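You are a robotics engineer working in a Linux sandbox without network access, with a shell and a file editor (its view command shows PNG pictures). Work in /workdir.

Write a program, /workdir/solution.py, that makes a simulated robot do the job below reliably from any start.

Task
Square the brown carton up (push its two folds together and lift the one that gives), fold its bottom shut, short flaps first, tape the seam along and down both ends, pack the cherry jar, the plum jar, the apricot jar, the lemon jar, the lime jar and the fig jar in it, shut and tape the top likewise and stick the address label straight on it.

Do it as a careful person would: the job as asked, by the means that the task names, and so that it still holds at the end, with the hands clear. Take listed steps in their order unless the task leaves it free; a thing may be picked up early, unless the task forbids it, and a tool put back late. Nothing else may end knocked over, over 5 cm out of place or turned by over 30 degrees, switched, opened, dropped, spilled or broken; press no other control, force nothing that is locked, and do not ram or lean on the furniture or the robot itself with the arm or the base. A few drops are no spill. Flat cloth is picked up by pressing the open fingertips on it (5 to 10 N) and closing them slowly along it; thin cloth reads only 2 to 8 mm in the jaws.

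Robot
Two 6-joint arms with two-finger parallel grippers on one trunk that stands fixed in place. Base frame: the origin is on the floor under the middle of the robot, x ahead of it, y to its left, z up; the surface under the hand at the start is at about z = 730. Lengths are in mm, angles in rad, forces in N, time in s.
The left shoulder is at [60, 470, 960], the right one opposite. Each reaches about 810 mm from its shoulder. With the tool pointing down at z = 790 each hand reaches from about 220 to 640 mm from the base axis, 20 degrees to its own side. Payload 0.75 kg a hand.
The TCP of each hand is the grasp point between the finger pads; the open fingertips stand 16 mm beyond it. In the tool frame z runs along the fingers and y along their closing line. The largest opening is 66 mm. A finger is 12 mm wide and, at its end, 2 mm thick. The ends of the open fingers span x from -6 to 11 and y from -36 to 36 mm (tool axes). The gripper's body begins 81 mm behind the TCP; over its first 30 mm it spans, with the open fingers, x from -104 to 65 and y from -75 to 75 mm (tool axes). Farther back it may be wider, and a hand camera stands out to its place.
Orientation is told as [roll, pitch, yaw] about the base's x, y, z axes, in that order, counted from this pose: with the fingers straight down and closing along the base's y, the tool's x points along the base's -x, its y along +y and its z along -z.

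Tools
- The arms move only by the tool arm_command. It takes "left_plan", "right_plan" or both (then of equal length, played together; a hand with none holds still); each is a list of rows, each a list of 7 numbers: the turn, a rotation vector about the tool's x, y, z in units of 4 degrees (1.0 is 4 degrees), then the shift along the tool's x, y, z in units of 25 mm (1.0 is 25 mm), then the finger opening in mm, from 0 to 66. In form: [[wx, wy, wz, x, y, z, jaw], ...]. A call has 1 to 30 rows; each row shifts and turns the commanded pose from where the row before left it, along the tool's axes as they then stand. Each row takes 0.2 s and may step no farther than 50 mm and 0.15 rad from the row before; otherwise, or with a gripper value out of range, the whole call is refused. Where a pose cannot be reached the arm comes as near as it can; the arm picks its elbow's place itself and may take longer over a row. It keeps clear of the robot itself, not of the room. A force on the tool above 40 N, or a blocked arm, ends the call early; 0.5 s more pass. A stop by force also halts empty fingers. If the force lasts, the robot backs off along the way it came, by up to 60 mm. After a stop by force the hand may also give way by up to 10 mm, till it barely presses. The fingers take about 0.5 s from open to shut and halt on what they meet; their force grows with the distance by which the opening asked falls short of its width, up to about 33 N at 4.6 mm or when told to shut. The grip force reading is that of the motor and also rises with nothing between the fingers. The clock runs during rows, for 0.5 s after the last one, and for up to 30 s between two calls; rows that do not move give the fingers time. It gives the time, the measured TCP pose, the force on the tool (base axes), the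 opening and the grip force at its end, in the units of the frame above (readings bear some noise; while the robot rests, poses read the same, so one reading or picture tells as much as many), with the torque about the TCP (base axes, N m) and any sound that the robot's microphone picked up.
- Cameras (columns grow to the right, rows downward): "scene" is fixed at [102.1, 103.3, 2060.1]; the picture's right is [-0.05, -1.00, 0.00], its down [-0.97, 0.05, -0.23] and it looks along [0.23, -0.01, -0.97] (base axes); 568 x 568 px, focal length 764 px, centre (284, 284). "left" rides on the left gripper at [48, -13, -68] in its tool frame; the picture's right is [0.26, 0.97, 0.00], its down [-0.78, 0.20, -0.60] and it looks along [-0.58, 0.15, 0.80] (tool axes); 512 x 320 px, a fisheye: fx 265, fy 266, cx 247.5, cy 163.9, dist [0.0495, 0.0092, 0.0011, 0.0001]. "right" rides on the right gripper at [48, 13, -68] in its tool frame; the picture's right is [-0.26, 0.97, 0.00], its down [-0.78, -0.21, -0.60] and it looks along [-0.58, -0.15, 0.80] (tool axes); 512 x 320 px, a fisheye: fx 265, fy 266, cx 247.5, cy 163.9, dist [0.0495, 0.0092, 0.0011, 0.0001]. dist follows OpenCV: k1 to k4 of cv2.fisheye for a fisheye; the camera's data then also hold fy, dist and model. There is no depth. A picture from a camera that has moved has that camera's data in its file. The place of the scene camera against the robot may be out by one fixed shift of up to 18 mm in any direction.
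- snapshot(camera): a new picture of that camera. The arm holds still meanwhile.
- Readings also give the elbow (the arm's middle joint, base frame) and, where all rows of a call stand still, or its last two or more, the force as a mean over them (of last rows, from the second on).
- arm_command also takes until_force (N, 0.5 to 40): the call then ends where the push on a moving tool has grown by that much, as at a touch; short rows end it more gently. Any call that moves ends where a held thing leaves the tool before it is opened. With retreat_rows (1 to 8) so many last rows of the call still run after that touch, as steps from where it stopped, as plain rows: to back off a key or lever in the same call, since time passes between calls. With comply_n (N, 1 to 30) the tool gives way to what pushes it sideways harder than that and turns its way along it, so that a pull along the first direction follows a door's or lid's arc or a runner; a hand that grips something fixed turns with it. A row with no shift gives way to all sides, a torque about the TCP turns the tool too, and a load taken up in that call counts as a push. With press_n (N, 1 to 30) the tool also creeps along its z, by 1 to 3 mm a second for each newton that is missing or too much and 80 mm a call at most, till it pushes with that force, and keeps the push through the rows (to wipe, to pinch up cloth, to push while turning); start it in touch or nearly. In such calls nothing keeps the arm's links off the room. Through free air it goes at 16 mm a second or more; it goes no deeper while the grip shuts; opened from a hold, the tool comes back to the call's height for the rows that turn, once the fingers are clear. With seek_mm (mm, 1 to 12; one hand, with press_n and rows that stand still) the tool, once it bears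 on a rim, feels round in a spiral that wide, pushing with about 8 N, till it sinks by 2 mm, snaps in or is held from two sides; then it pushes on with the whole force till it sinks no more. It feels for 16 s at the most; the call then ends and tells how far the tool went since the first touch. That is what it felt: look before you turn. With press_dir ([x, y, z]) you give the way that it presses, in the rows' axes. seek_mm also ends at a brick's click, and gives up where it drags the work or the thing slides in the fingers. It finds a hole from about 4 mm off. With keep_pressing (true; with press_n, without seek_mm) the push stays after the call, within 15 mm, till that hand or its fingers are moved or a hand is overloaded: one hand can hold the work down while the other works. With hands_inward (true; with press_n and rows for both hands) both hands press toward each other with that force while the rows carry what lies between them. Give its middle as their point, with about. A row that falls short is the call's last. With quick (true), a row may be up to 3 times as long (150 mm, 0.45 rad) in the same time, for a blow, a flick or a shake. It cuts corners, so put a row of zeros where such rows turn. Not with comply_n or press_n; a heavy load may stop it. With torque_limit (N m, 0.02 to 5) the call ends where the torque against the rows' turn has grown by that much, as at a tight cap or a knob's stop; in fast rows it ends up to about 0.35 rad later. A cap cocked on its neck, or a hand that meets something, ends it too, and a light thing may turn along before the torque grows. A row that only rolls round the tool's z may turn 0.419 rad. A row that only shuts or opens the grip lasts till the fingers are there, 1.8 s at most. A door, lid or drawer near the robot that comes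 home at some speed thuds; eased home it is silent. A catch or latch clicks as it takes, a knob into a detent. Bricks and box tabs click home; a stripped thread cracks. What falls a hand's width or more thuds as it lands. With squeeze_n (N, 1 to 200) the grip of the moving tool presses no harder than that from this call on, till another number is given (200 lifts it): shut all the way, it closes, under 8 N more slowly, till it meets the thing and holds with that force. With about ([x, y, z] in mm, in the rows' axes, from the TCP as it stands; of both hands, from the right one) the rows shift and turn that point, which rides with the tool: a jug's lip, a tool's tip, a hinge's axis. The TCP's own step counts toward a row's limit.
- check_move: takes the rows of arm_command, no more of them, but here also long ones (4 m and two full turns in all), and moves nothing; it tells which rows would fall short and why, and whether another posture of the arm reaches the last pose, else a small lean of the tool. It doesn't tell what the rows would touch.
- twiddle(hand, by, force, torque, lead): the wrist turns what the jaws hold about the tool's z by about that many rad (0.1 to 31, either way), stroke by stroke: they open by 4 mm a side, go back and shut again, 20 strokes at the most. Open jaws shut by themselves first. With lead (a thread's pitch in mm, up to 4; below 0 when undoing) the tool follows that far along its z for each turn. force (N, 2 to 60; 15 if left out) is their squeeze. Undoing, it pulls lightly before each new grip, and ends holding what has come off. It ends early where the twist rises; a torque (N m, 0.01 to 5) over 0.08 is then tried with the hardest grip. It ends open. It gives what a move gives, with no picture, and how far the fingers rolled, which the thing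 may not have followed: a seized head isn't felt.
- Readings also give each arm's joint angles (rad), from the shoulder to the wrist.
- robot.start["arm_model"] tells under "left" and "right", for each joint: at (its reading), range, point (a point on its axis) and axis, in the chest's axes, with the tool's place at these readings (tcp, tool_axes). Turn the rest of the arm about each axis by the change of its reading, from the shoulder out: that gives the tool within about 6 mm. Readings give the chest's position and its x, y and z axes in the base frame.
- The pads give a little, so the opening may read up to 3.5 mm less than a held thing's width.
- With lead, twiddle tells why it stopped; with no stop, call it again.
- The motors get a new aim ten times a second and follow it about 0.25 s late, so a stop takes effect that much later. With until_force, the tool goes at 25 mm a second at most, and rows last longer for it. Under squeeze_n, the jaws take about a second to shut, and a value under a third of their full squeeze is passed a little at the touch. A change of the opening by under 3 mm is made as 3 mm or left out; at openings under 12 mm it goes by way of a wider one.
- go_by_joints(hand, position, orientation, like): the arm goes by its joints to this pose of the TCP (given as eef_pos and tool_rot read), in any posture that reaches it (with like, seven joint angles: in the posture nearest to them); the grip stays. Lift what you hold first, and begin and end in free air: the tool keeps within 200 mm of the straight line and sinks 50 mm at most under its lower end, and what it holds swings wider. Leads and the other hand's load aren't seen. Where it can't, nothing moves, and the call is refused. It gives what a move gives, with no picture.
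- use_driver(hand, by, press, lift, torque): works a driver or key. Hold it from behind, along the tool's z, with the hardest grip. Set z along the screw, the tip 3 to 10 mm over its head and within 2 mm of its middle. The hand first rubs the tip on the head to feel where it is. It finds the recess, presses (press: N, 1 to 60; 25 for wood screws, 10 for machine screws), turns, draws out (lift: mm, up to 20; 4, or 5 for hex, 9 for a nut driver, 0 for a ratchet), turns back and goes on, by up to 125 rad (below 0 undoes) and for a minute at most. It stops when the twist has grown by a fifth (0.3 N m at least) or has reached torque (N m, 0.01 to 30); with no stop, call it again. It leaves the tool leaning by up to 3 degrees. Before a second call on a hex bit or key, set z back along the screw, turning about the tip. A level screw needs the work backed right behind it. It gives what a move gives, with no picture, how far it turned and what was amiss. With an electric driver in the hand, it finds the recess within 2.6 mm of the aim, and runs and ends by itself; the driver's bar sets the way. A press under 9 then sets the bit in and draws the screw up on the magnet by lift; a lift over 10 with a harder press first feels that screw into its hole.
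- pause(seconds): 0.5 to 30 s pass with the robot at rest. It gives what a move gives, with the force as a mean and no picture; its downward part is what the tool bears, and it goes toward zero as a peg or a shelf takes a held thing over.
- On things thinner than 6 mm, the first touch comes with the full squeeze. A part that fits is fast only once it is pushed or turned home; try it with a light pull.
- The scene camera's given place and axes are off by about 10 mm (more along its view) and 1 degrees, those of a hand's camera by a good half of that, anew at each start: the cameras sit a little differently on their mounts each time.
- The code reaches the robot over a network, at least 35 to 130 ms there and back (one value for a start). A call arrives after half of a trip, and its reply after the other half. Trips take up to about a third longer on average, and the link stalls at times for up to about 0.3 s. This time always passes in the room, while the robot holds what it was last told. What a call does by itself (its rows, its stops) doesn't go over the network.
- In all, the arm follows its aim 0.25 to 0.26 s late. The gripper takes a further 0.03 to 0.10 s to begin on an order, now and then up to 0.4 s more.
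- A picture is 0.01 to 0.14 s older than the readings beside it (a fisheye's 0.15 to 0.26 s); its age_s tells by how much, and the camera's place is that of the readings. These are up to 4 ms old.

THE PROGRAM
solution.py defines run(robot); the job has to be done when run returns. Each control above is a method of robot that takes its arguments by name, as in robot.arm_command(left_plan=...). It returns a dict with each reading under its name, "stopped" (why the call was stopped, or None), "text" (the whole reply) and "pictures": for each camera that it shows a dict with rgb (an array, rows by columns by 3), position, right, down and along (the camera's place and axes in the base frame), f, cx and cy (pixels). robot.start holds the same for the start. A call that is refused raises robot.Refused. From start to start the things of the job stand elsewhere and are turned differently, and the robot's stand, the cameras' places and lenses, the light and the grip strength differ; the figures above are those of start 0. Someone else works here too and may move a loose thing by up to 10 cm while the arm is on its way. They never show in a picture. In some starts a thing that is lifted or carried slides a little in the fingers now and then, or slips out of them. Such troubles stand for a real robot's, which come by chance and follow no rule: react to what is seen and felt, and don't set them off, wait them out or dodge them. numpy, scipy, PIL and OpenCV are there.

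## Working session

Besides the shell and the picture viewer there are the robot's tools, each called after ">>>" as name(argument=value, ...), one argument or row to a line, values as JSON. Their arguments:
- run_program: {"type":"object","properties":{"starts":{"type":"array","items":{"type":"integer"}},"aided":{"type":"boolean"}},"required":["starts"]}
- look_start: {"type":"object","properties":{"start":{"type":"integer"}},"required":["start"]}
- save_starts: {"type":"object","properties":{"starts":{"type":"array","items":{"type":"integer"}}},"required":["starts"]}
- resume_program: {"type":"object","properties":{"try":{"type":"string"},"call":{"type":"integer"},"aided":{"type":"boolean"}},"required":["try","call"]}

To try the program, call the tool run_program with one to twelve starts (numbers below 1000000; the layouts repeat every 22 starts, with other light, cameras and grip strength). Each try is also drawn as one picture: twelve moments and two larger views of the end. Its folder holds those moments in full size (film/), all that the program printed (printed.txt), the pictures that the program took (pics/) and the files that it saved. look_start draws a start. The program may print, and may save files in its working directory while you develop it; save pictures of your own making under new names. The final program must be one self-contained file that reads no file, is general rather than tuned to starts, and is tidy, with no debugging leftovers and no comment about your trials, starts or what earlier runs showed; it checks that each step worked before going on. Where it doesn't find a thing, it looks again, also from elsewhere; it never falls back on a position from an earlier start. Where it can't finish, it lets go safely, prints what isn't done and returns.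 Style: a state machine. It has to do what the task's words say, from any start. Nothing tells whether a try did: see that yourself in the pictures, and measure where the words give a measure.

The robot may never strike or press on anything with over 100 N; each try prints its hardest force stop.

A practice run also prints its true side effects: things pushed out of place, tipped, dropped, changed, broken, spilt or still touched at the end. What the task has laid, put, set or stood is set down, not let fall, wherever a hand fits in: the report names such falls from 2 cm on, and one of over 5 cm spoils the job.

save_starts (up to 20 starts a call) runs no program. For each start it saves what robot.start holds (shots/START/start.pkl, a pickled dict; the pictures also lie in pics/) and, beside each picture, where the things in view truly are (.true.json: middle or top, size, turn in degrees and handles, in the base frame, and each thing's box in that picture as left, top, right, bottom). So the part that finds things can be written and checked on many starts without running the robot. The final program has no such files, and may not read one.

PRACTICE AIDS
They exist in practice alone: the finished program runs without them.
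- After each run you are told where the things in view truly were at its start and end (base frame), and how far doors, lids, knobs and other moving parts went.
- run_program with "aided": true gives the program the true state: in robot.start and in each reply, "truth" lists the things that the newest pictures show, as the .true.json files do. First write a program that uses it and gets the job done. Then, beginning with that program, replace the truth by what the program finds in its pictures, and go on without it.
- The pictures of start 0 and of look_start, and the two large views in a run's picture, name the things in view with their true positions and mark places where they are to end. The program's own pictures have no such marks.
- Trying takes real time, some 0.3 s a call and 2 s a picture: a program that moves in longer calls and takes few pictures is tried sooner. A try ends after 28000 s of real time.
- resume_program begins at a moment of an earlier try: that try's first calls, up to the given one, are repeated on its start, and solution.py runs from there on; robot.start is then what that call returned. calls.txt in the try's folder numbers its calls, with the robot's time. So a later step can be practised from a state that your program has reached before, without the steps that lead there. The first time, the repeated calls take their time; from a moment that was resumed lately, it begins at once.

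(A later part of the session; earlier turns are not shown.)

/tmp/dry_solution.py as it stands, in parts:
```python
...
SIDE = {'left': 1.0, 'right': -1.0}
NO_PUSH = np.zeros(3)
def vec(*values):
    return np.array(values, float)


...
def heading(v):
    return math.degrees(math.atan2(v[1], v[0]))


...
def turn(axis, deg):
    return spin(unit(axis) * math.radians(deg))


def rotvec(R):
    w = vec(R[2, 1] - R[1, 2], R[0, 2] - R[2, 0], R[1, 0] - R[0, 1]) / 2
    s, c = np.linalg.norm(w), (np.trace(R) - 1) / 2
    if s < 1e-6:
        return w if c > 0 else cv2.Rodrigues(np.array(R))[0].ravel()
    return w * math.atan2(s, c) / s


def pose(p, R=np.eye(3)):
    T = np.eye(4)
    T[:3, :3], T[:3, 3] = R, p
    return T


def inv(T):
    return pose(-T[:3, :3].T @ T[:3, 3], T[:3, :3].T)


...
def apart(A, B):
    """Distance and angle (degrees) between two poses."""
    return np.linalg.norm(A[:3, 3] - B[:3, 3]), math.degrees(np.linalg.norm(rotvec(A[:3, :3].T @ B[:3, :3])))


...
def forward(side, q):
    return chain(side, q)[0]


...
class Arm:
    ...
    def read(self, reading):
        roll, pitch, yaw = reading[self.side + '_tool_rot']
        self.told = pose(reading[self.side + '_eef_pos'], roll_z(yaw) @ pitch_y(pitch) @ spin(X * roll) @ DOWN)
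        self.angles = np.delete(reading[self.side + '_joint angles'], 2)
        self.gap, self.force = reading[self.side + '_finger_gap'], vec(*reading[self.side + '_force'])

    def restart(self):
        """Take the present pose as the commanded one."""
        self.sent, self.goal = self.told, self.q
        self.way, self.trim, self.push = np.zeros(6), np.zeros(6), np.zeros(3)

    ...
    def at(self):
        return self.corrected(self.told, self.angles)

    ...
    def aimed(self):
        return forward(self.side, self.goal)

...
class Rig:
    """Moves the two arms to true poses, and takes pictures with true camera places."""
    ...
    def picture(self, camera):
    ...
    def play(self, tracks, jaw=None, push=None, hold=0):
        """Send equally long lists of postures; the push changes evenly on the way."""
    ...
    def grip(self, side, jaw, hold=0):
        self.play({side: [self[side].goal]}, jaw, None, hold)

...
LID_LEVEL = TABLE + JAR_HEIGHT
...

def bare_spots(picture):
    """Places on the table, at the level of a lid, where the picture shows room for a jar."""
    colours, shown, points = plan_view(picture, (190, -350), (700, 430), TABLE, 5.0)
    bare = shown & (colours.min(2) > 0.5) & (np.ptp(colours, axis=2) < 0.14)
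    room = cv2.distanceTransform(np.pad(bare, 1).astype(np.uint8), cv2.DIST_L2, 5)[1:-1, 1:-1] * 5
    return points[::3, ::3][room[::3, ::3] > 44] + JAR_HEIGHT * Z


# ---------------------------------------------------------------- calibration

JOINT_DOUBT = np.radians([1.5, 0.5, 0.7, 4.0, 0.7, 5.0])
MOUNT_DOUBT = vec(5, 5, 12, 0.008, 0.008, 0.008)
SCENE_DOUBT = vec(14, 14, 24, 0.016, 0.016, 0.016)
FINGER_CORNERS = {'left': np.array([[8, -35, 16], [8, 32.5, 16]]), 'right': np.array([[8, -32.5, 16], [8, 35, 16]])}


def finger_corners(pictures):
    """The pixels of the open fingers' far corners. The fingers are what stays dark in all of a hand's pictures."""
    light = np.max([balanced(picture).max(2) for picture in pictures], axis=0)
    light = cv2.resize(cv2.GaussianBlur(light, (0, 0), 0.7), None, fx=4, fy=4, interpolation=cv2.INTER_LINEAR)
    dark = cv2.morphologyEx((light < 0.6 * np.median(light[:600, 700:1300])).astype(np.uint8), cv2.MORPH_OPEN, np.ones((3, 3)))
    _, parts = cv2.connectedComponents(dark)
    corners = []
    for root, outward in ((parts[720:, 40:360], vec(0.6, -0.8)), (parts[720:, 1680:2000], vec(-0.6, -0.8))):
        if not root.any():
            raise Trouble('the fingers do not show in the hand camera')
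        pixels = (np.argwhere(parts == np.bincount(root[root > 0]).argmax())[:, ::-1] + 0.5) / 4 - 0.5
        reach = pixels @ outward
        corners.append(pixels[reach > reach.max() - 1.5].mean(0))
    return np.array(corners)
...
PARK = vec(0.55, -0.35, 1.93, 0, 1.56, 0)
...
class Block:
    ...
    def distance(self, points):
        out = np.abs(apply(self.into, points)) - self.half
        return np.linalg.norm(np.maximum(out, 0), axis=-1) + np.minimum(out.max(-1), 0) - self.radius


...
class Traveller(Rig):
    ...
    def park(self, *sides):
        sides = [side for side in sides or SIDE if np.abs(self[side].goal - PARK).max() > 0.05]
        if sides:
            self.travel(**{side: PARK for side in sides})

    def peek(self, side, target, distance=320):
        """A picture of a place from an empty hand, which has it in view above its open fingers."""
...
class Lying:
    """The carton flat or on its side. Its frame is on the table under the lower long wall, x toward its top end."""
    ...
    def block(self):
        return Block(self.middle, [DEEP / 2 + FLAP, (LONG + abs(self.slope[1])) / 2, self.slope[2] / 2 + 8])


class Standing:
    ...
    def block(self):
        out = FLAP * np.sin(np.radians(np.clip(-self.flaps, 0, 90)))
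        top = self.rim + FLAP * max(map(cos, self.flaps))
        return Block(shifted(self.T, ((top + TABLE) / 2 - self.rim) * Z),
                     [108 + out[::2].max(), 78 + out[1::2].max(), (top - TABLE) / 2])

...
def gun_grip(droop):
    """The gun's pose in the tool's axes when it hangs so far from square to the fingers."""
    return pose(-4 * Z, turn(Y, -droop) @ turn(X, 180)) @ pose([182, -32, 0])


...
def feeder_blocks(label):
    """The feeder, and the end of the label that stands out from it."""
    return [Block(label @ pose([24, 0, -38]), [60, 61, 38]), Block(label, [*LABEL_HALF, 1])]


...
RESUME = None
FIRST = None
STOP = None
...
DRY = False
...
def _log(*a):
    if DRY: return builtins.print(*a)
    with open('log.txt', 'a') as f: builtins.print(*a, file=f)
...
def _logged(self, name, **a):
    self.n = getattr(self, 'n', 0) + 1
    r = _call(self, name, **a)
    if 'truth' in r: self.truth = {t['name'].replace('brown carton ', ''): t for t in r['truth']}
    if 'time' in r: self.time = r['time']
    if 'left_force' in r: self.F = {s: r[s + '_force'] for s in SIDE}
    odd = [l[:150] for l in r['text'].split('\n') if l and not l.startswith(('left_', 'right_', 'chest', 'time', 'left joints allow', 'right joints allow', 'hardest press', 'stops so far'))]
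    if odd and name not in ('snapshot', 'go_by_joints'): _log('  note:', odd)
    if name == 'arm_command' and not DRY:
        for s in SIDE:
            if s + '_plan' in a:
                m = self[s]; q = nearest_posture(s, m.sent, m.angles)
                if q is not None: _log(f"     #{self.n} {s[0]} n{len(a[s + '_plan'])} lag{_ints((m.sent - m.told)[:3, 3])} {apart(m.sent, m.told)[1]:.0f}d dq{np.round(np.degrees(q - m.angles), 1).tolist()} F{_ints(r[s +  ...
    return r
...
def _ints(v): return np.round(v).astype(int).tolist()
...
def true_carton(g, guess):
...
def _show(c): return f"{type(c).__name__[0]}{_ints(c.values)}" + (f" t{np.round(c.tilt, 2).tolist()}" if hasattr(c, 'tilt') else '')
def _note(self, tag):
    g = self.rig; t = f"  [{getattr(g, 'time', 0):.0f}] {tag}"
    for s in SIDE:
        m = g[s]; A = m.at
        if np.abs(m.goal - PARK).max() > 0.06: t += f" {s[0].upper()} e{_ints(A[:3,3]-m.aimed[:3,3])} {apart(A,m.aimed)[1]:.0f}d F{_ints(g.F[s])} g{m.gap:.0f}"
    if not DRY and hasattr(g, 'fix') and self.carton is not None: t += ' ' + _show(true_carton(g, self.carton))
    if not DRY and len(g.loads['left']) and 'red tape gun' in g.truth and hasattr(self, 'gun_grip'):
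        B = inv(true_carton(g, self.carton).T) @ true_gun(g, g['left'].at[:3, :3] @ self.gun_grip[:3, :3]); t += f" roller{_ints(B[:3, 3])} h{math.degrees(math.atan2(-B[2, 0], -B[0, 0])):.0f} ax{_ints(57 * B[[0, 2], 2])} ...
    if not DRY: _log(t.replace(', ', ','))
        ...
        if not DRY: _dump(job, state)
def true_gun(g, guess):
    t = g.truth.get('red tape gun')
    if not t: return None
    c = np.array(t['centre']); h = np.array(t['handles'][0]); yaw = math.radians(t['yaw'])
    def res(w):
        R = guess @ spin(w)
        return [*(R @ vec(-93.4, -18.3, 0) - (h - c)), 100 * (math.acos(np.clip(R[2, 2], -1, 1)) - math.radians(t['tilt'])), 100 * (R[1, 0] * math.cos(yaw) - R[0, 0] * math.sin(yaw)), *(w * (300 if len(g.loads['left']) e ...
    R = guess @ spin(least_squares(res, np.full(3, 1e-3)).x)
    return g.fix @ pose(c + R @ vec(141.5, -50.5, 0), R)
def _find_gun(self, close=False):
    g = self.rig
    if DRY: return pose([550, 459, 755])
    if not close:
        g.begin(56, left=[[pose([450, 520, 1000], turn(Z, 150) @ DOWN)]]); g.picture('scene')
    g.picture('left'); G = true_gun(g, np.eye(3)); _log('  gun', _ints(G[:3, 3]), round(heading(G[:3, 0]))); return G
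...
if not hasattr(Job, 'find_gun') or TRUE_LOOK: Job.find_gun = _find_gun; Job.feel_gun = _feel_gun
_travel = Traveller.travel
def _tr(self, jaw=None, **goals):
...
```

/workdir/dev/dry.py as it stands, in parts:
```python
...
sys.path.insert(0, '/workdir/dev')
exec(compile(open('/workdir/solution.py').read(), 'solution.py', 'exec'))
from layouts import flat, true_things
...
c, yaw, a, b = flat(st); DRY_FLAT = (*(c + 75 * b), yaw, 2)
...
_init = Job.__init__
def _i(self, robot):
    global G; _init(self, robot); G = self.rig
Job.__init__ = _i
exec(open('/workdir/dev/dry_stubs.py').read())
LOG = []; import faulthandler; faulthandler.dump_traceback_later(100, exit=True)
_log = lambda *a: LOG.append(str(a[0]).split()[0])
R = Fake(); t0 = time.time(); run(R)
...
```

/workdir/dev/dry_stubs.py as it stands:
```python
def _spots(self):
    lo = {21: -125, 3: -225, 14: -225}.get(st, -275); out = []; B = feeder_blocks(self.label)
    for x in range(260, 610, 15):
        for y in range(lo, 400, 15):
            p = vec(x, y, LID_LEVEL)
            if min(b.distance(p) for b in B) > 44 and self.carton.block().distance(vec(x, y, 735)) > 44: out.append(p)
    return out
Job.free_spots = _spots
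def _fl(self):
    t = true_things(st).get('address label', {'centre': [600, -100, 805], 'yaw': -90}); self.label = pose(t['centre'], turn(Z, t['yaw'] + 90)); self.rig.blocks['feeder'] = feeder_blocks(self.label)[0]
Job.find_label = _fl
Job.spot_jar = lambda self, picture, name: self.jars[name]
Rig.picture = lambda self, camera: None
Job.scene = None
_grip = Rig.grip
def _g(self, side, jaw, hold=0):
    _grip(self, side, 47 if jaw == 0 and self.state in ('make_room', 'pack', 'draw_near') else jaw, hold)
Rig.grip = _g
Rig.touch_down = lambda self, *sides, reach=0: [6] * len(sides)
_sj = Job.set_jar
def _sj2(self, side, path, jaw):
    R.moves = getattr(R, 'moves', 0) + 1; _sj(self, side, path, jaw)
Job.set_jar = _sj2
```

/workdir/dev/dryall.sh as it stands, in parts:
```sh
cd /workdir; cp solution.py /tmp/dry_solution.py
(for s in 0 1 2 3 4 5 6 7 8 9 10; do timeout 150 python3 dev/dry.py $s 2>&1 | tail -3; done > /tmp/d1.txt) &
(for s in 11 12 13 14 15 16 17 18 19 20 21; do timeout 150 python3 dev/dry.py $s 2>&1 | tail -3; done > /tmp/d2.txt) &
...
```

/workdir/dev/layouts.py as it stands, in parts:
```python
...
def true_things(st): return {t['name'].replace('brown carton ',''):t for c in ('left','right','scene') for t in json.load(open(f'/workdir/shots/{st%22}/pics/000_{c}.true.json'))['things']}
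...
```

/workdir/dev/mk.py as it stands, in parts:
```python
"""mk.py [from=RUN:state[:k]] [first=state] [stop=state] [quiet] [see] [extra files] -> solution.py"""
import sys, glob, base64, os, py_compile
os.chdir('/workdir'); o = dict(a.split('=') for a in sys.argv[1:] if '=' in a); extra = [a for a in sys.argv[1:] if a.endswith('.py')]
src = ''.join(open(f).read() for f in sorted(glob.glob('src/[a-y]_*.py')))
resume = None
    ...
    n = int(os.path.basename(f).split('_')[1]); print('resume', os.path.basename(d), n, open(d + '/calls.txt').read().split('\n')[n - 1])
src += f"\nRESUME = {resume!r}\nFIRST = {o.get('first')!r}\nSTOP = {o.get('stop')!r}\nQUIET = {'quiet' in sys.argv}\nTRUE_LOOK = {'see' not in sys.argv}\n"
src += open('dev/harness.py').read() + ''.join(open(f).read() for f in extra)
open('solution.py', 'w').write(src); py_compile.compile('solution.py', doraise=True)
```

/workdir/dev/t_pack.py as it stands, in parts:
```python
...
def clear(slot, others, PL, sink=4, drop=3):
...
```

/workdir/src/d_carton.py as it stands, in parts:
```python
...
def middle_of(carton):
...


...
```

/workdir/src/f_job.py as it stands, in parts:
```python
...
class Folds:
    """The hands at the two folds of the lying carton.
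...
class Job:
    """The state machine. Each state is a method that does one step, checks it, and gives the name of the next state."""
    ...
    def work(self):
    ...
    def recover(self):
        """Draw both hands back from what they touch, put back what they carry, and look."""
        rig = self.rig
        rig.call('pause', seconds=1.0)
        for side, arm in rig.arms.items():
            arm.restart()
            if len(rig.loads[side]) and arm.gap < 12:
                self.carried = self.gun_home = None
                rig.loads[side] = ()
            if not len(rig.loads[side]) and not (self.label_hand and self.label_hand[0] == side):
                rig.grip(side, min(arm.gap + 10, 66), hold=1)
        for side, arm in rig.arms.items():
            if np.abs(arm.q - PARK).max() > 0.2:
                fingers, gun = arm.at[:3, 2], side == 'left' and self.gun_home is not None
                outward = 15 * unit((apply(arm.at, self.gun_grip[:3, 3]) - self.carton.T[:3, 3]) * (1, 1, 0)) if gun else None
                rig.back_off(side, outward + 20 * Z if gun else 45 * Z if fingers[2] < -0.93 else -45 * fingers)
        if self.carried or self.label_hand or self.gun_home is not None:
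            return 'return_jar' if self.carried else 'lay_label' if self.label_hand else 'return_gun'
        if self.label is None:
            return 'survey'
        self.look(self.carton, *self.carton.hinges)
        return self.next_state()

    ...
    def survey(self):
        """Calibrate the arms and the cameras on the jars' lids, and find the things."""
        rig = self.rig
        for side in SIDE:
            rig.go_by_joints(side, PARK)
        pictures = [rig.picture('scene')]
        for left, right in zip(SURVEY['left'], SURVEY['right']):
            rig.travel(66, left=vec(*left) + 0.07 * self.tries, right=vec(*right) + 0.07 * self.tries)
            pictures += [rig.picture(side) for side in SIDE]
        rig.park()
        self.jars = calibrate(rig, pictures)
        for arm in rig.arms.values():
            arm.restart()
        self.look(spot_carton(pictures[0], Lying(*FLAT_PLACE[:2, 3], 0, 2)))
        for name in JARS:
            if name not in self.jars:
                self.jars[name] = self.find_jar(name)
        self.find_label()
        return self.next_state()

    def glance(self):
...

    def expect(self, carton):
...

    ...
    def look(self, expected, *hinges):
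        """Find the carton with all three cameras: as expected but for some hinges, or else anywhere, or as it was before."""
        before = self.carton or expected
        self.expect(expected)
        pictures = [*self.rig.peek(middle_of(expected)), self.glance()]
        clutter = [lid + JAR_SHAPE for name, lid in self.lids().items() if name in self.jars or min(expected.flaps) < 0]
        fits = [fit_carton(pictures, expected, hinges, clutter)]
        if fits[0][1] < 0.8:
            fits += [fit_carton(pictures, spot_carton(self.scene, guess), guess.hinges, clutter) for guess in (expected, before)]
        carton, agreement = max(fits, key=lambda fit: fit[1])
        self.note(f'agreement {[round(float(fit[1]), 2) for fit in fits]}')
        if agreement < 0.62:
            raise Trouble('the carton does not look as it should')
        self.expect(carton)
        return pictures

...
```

```bash
cd /workdir; python3 - <<'EOF'
def sub(f, a, b):
    s = open(f).read(); assert s.count(a) == 1, (f, a[:60], s.count(a)); open(f, 'w').write(s.replace(a, b))
def cut(f, a, b, new):
    s = open(f).read(); assert s.count(a) == 1, (f, a, s.count(a)); i = s.index(a); j = s.index(b, i) if b else len(s); open(f, 'w').write(s[:i] + new + s[j:])
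J, H = 'src/f_job.py', 'dev/harness.py'
sub(J, '''        for arm in rig.arms.values():
            arm.restart()
        self.look(spot''', '''        for arm in rig.arms.values():
            arm.goal = arm.q
        self.look(spot''')
sub(J, '''            arm.restart()
            if len(rig.loads[side]) and arm.gap < 12:
                self.carried = self.gun_home = None
                rig.loads[side] = ()
            if not len(rig.loads[side]) and not (self.label_hand and self.label_hand[0] == side):
                rig.grip(side, min(arm.gap + 10, 66), hold=1)
''', '''            if len(rig.loads[side]) and arm.gap < 12:
                rig.loads[side], self.carried, self.gun_home = (), None, None
            holding = len(rig.loads[side]) or self.label_hand and self.label_hand[0] == side
            arm.goal, arm.trim, arm.bearing = arm.q, np.zeros(6), np.zeros(3)
            rig.play({side: [arm.goal]}, None if holding else min(arm.gap + 10, 66), NO_PUSH, hold=1)
''')
cut(H, 'def _note(self, tag):', 'def true_gun', '''def _err(T, G):
    if T is None or G is None: return ' err ?'
    E = inv(T) @ G; return f" err{np.round(E[:3, 3], 1).tolist()}{np.round(np.degrees(rotvec(E[:3, :3])), 1).tolist()}"
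def true_label(g):
    t = g.truth.get('address label')
    return None if not t else g.fix @ pose(t['centre'], turn(Z, t['yaw'] + 90))
def _note(self, tag, T=None):
    if DRY: return
    g = self.rig; t = f"  [{getattr(g, 'time', 0):.0f}] {tag}"; aided = hasattr(g, 'fix')
    if tag.startswith('agreement'): self.said = tag[10:]; return
    if tag == 'gun': return _log((t + (f" {_ints(T[:3, 3])} {heading(T[:3, 0]):.0f}" if T is not None else ' none') + (_err(true_gun(g, np.eye(3)), T) if aided else '')).replace(', ', ','))
    if tag == 'grip':
        A = forward('left', g['left'].q)
        if T is not None: t += f" {_ints(T[:3, 3])} droop {-math.degrees(rotvec(T[:3, :3] @ turn(X, 180))[1]):.0f}" + (_err(true_gun(g, (A @ T)[:3, :3]), A @ T) if aided else '')
        return _log(t.replace(', ', ','))
    if tag.startswith('label'):
        if aided and T is None and true_label(g) is not None: L = inv(true_carton(g, self.carton).T) @ true_label(g); t += f" true {_ints(L[:3, 3])} {heading(L[:3, 0]):.0f} {g.truth['address label']}"
        return _log((t + (_err(true_label(g), T) if aided and T is not None else '')).replace(', ', ','))
    for s in SIDE:
        m = g[s]; A = m.at
        if np.abs(m.goal - PARK).max() > 0.06: t += f" {s[0].upper()} e{_ints(A[:3,3]-m.aimed[:3,3])} {apart(A,m.aimed)[1]:.0f}d F{_ints(g.F[s])} g{m.gap:.0f}"
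    if aided and self.carton is not None: t += ' ' + _show(true_carton(g, self.carton))
    if aided and self.gun_home is not None and 'red tape gun' in g.truth:
        B = inv(true_carton(g, self.carton).T) @ true_gun(g, g['left'].at[:3, :3] @ self.gun_grip[:3, :3]); t += f" roller{_ints(B[:3, 3])} h{math.degrees(math.atan2(-B[2, 0], -B[0, 0])):.0f} ax{_ints(57 * B[[0, 2], 2])}"
    _log(t.replace(', ', ','))
Job.note = _note
_expect = Job.expect
def _expect2(self, c): _expect(self, c); self.rig.expected = (type(c).__name__, c.values, getattr(c, 'rim', None))
Job.expect = _expect2
_look = Job.look
def _shadow_look(self, expected, *hinges):
    g = self.rig; self.said = '?'; trouble = pictures = None; n0 = getattr(g, 'n', 0)
    if DRY:
        self.expect(expected); g.peek(middle_of(expected)); g.park(); return []
    if hasattr(g, 'truth') and not hasattr(g, 'fix'):
        d = np.array([self.jars[k] - g.first[k + ' jar']['centre'] for k in self.jars if k + ' jar' in g.first]); g.fix = pose([*np.median(d, 0)[:2], 0]); _log('  fix', g.fix[:2, 3], 'spread', d[:, :2].std(0))
    try: pictures = _look(self, expected, *hinges)
    except Trouble as e:
        if self.said == '?': raise
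        trouble = e
    t = f"  [{g.time:.0f}] look {n0}-{g.n} {self.said} {_show(self.carton)}"
    if hasattr(g, 'fix'):
        keep = g.truth; g.truth = g.recent; true = true_carton(g, self.carton); g.truth = keep
        if true is not self.carton:
            same = type(true) is type(self.carton); e = self.carton.values - true.values if same else None
            t += f" err{np.round(e, 1).tolist()}" if same else ' TRUE ' + _show(true)
            if SHADOW and (trouble or not same or np.abs(e[:3]).max() > 6 or np.abs(e[3:]).max() > 10): self.expect(true); t += ' SUBST'; trouble = None; pictures = pictures or []
    _log(t.replace(', ', ','))
    if trouble: raise trouble
    return pictures
Job.look = _shadow_look
def _dump(job, state):
    g = job.rig; keep = g.robot, g.reading; g.robot = g.reading = None
    sc = job.scene; job.scene = None; pickle.dump((job, state), open(f'ck_{g.n:03d}_{state}.pkl', 'wb')); g.robot, g.reading = keep; job.scene = sc
class _Stop(Exception): pass
_step = Job.step
def _step2(self, state):
    global RESUMED
    g = self.rig
    if RESUMED:
        state, RESUMED = RESUMED, None; self.visits.clear(); self.tries = 0
        if state in ('make_room', 'pack', 'draw_near'): self.glance()
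    if STOP and state == STOP.split(':')[0] and (':' not in STOP or self.seams == int(STOP[-1])) or state == 'recover' and sum(n for (s, _), n in self.visits.items() if s == 'recover') > TROUBLES: raise _Stop
    if not DRY and hasattr(g, 'n'): _dump(self, state)
    g.state = state; _log(f"{state} @{getattr(g, 'n', 0)}")
    try: return _step(self, state)
    except (Trouble, ValueError) as e:
        _log('TROUBLE', state, str(e)[:150], [f.lineno for f in traceback.extract_tb(sys.exc_info()[2])][2:]); self.note('at')
        if not DRY: g.picture('scene')
        raise
Job.step = _step2
RESUMED = None
def run(robot):
    global RESUMED
    if RESUME:
        job, state = pickle.loads(base64.b64decode(RESUME)); job.rig.robot = robot; job.rig.reading = robot.start; RESUMED = FIRST or state
        for a in job.rig.arms.values(): a.read(robot.start)
    else: job = Job(robot)
    if 'truth' in robot.start and not RESUME: job.rig.first = {t['name']: t for t in robot.start['truth']}
    try: job.work()
    except _Stop: print('stopped', job.rig.state)
''')
cut(H, 'def _find_gun', '_travel = ', '')
sub(H, """for t in r['truth']}
""", """for t in r['truth']}; self.recent = {**(getattr(self, 'recent', {}) if name == 'snapshot' else {}), **self.truth}
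""")
sub('dev/mk.py', """QUIET = {'quiet' in sys.argv}\\nTRUE_LOOK = {'see' not in sys.argv}\\n\"""", """TROUBLES = {o.get('troubles', 99)}\\nSHADOW = {'shadow' in sys.argv}\\n\"""")
sub('dev/mk.py', """src += open('dev/harness.py').read() + ''.join(open(f).read() for f in extra)
""", """src += open('dev/harness.py').read() + ''.join(open(f).read() for f in extra)
if 'final' in sys.argv: src = ''.join(l for f in sorted(glob.glob('src/[a-y]_*.py')) for l in open(f) if 'self.note(' not in l)
""")
open('dev/dry_stubs.py', 'w').write('''def bare_spots(picture):
    self = JOB; lo = {21: -125, 3: -225, 14: -225}.get(st, -275); out = []; B = feeder_blocks(self.label)
    for x in range(260, 610, 15):
        for y in range(lo, 400, 15):
            p = vec(x, y, LID_LEVEL)
            if min(b.distance(p) for b in B) > 44 and self.carton.block().distance(vec(x, y, 735)) > 44: out.append(p)
    return out
def spot_label(picture):
    t = true_things(st).get('address label', {'centre': [600, -100, 805], 'yaw': -90}); return None if G.state == 'lay_label' else pose(t['centre'], turn(Z, t['yaw'] + 90))
def trace_label(picture, label): return label
def spot_carton(picture, guess): return Lying(*DRY_FLAT)
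def spot_gun(picture): return pose([550, 459, 755])
def held_gun(*a): return gun_grip(44)
Job.spot_jar = lambda self, picture, name: self.jars.get(name, vec(560, -200, LID_LEVEL))
Rig.picture = lambda self, camera: None
_grip = Rig.grip
def _g(self, side, jaw, hold=0):
    _grip(self, side, (47 if self.state in ('make_room', 'pack', 'draw_near') else 22 if self.state == 'fetch_gun' else 2) if jaw == 0 else jaw, hold)
Rig.grip = _g
Rig.touch_down = lambda self, *sides, reach=0: [6] * len(sides)
_spans = iter(range(10 ** 6, 0, -20)); Folds.span = lambda self, rig: next(_spans)
_roll = Job.roll
def _r(self, *a): _roll(self, *a); return 3, 0
Job.roll = _r
_sj = Job.set_jar
def _sj2(self, side, path, jaw):
    R.moves = getattr(R, 'moves', 0) + 1; _sj(self, side, path, jaw)
Job.set_jar = _sj2
''')
sub('dev/dry.py', "global G; _init(self, robot); G = self.rig", "global G, JOB; _init(self, robot); G = self.rig; JOB = self")
sub('dev/dry.py', "_log = lambda *a: LOG.append(str(a[0]).split()[0])", "_log = lambda *a: (LOG.append(str(a[0]).split()[0]), a[0] == 'TROUBLE' and print(*a))")
sub('dev/dry.py', "open('/workdir/solution.py')", "open('/tmp/dry_solution.py')")
EOF
python3 dev/mk.py troubles=0; cp solution.py /tmp/dry_solution.py; timeout 120 python3 dev/dry.py 0 v
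```

```text
The label is not seen to lie straight on the carton.
The carton is packed, taped and labelled.
survey       left=0.25 room=104 right=0.40 arms=63 t=32
make_room    right=0.34 room=55 arms=337 t=69
slide        left=0.20 room=38 right=0.27 arms=145 t=86
square       left=0.33 room=-0 right=0.30 arms=90 t=123
stand        left=0.27 room=9 arms=129 t=145 right=0.60
crease       left=0.27 room=169 arms=207 t=178 right=0.60
fold_short   left=0.24 room=41 right=0.18 arms=56 t=782
fold_long    right=0.39 room=44 arms=123 t=247 left=0.36
fold_last    right=0.17 room=43 arms=150 t=273 left=0.36
press_long   left=0.36 room=125 right=0.40 arms=30 t=292
fetch_gun    left=0.16 room=27 arms=524 t=890
aim_gun      left=0.16 room=153 arms=158 t=900
hold_shut    right=0.21 room=77 arms=98 t=908
tape         left=0.44 room=77 arms=57 t=968 right=0.23
return_gun   left=0.17 room=29 arms=160 t=998 right=0.42
flip         right=0.15 room=0 arms=143 t=482 left=0.21
draw_near    left=0.36 room=119 arms=135 t=498 right=0.60
spread       left=0.25 room=31 right=0.34 arms=34 t=545
pack         right=0.08 room=39 arms=85 t=757 left=0.20
raise_long   left=0.36 room=47 arms=109 t=803 right=0.60
fold_over    right=0.31 room=21 arms=26 t=868 left=0.35
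fetch_label  left=0.25 room=31 right=0.40 arms=93 t=1019
lay_label    right=0.29 room=75 arms=36 t=1068 left=0.17
start 0: lay_label t=1068 jar moves 10 slides 1 cpu 17 {}
```

```bash
cd /workdir; python3 dev/mk.py troubles=3 shadow
```

```text
(no output)
```

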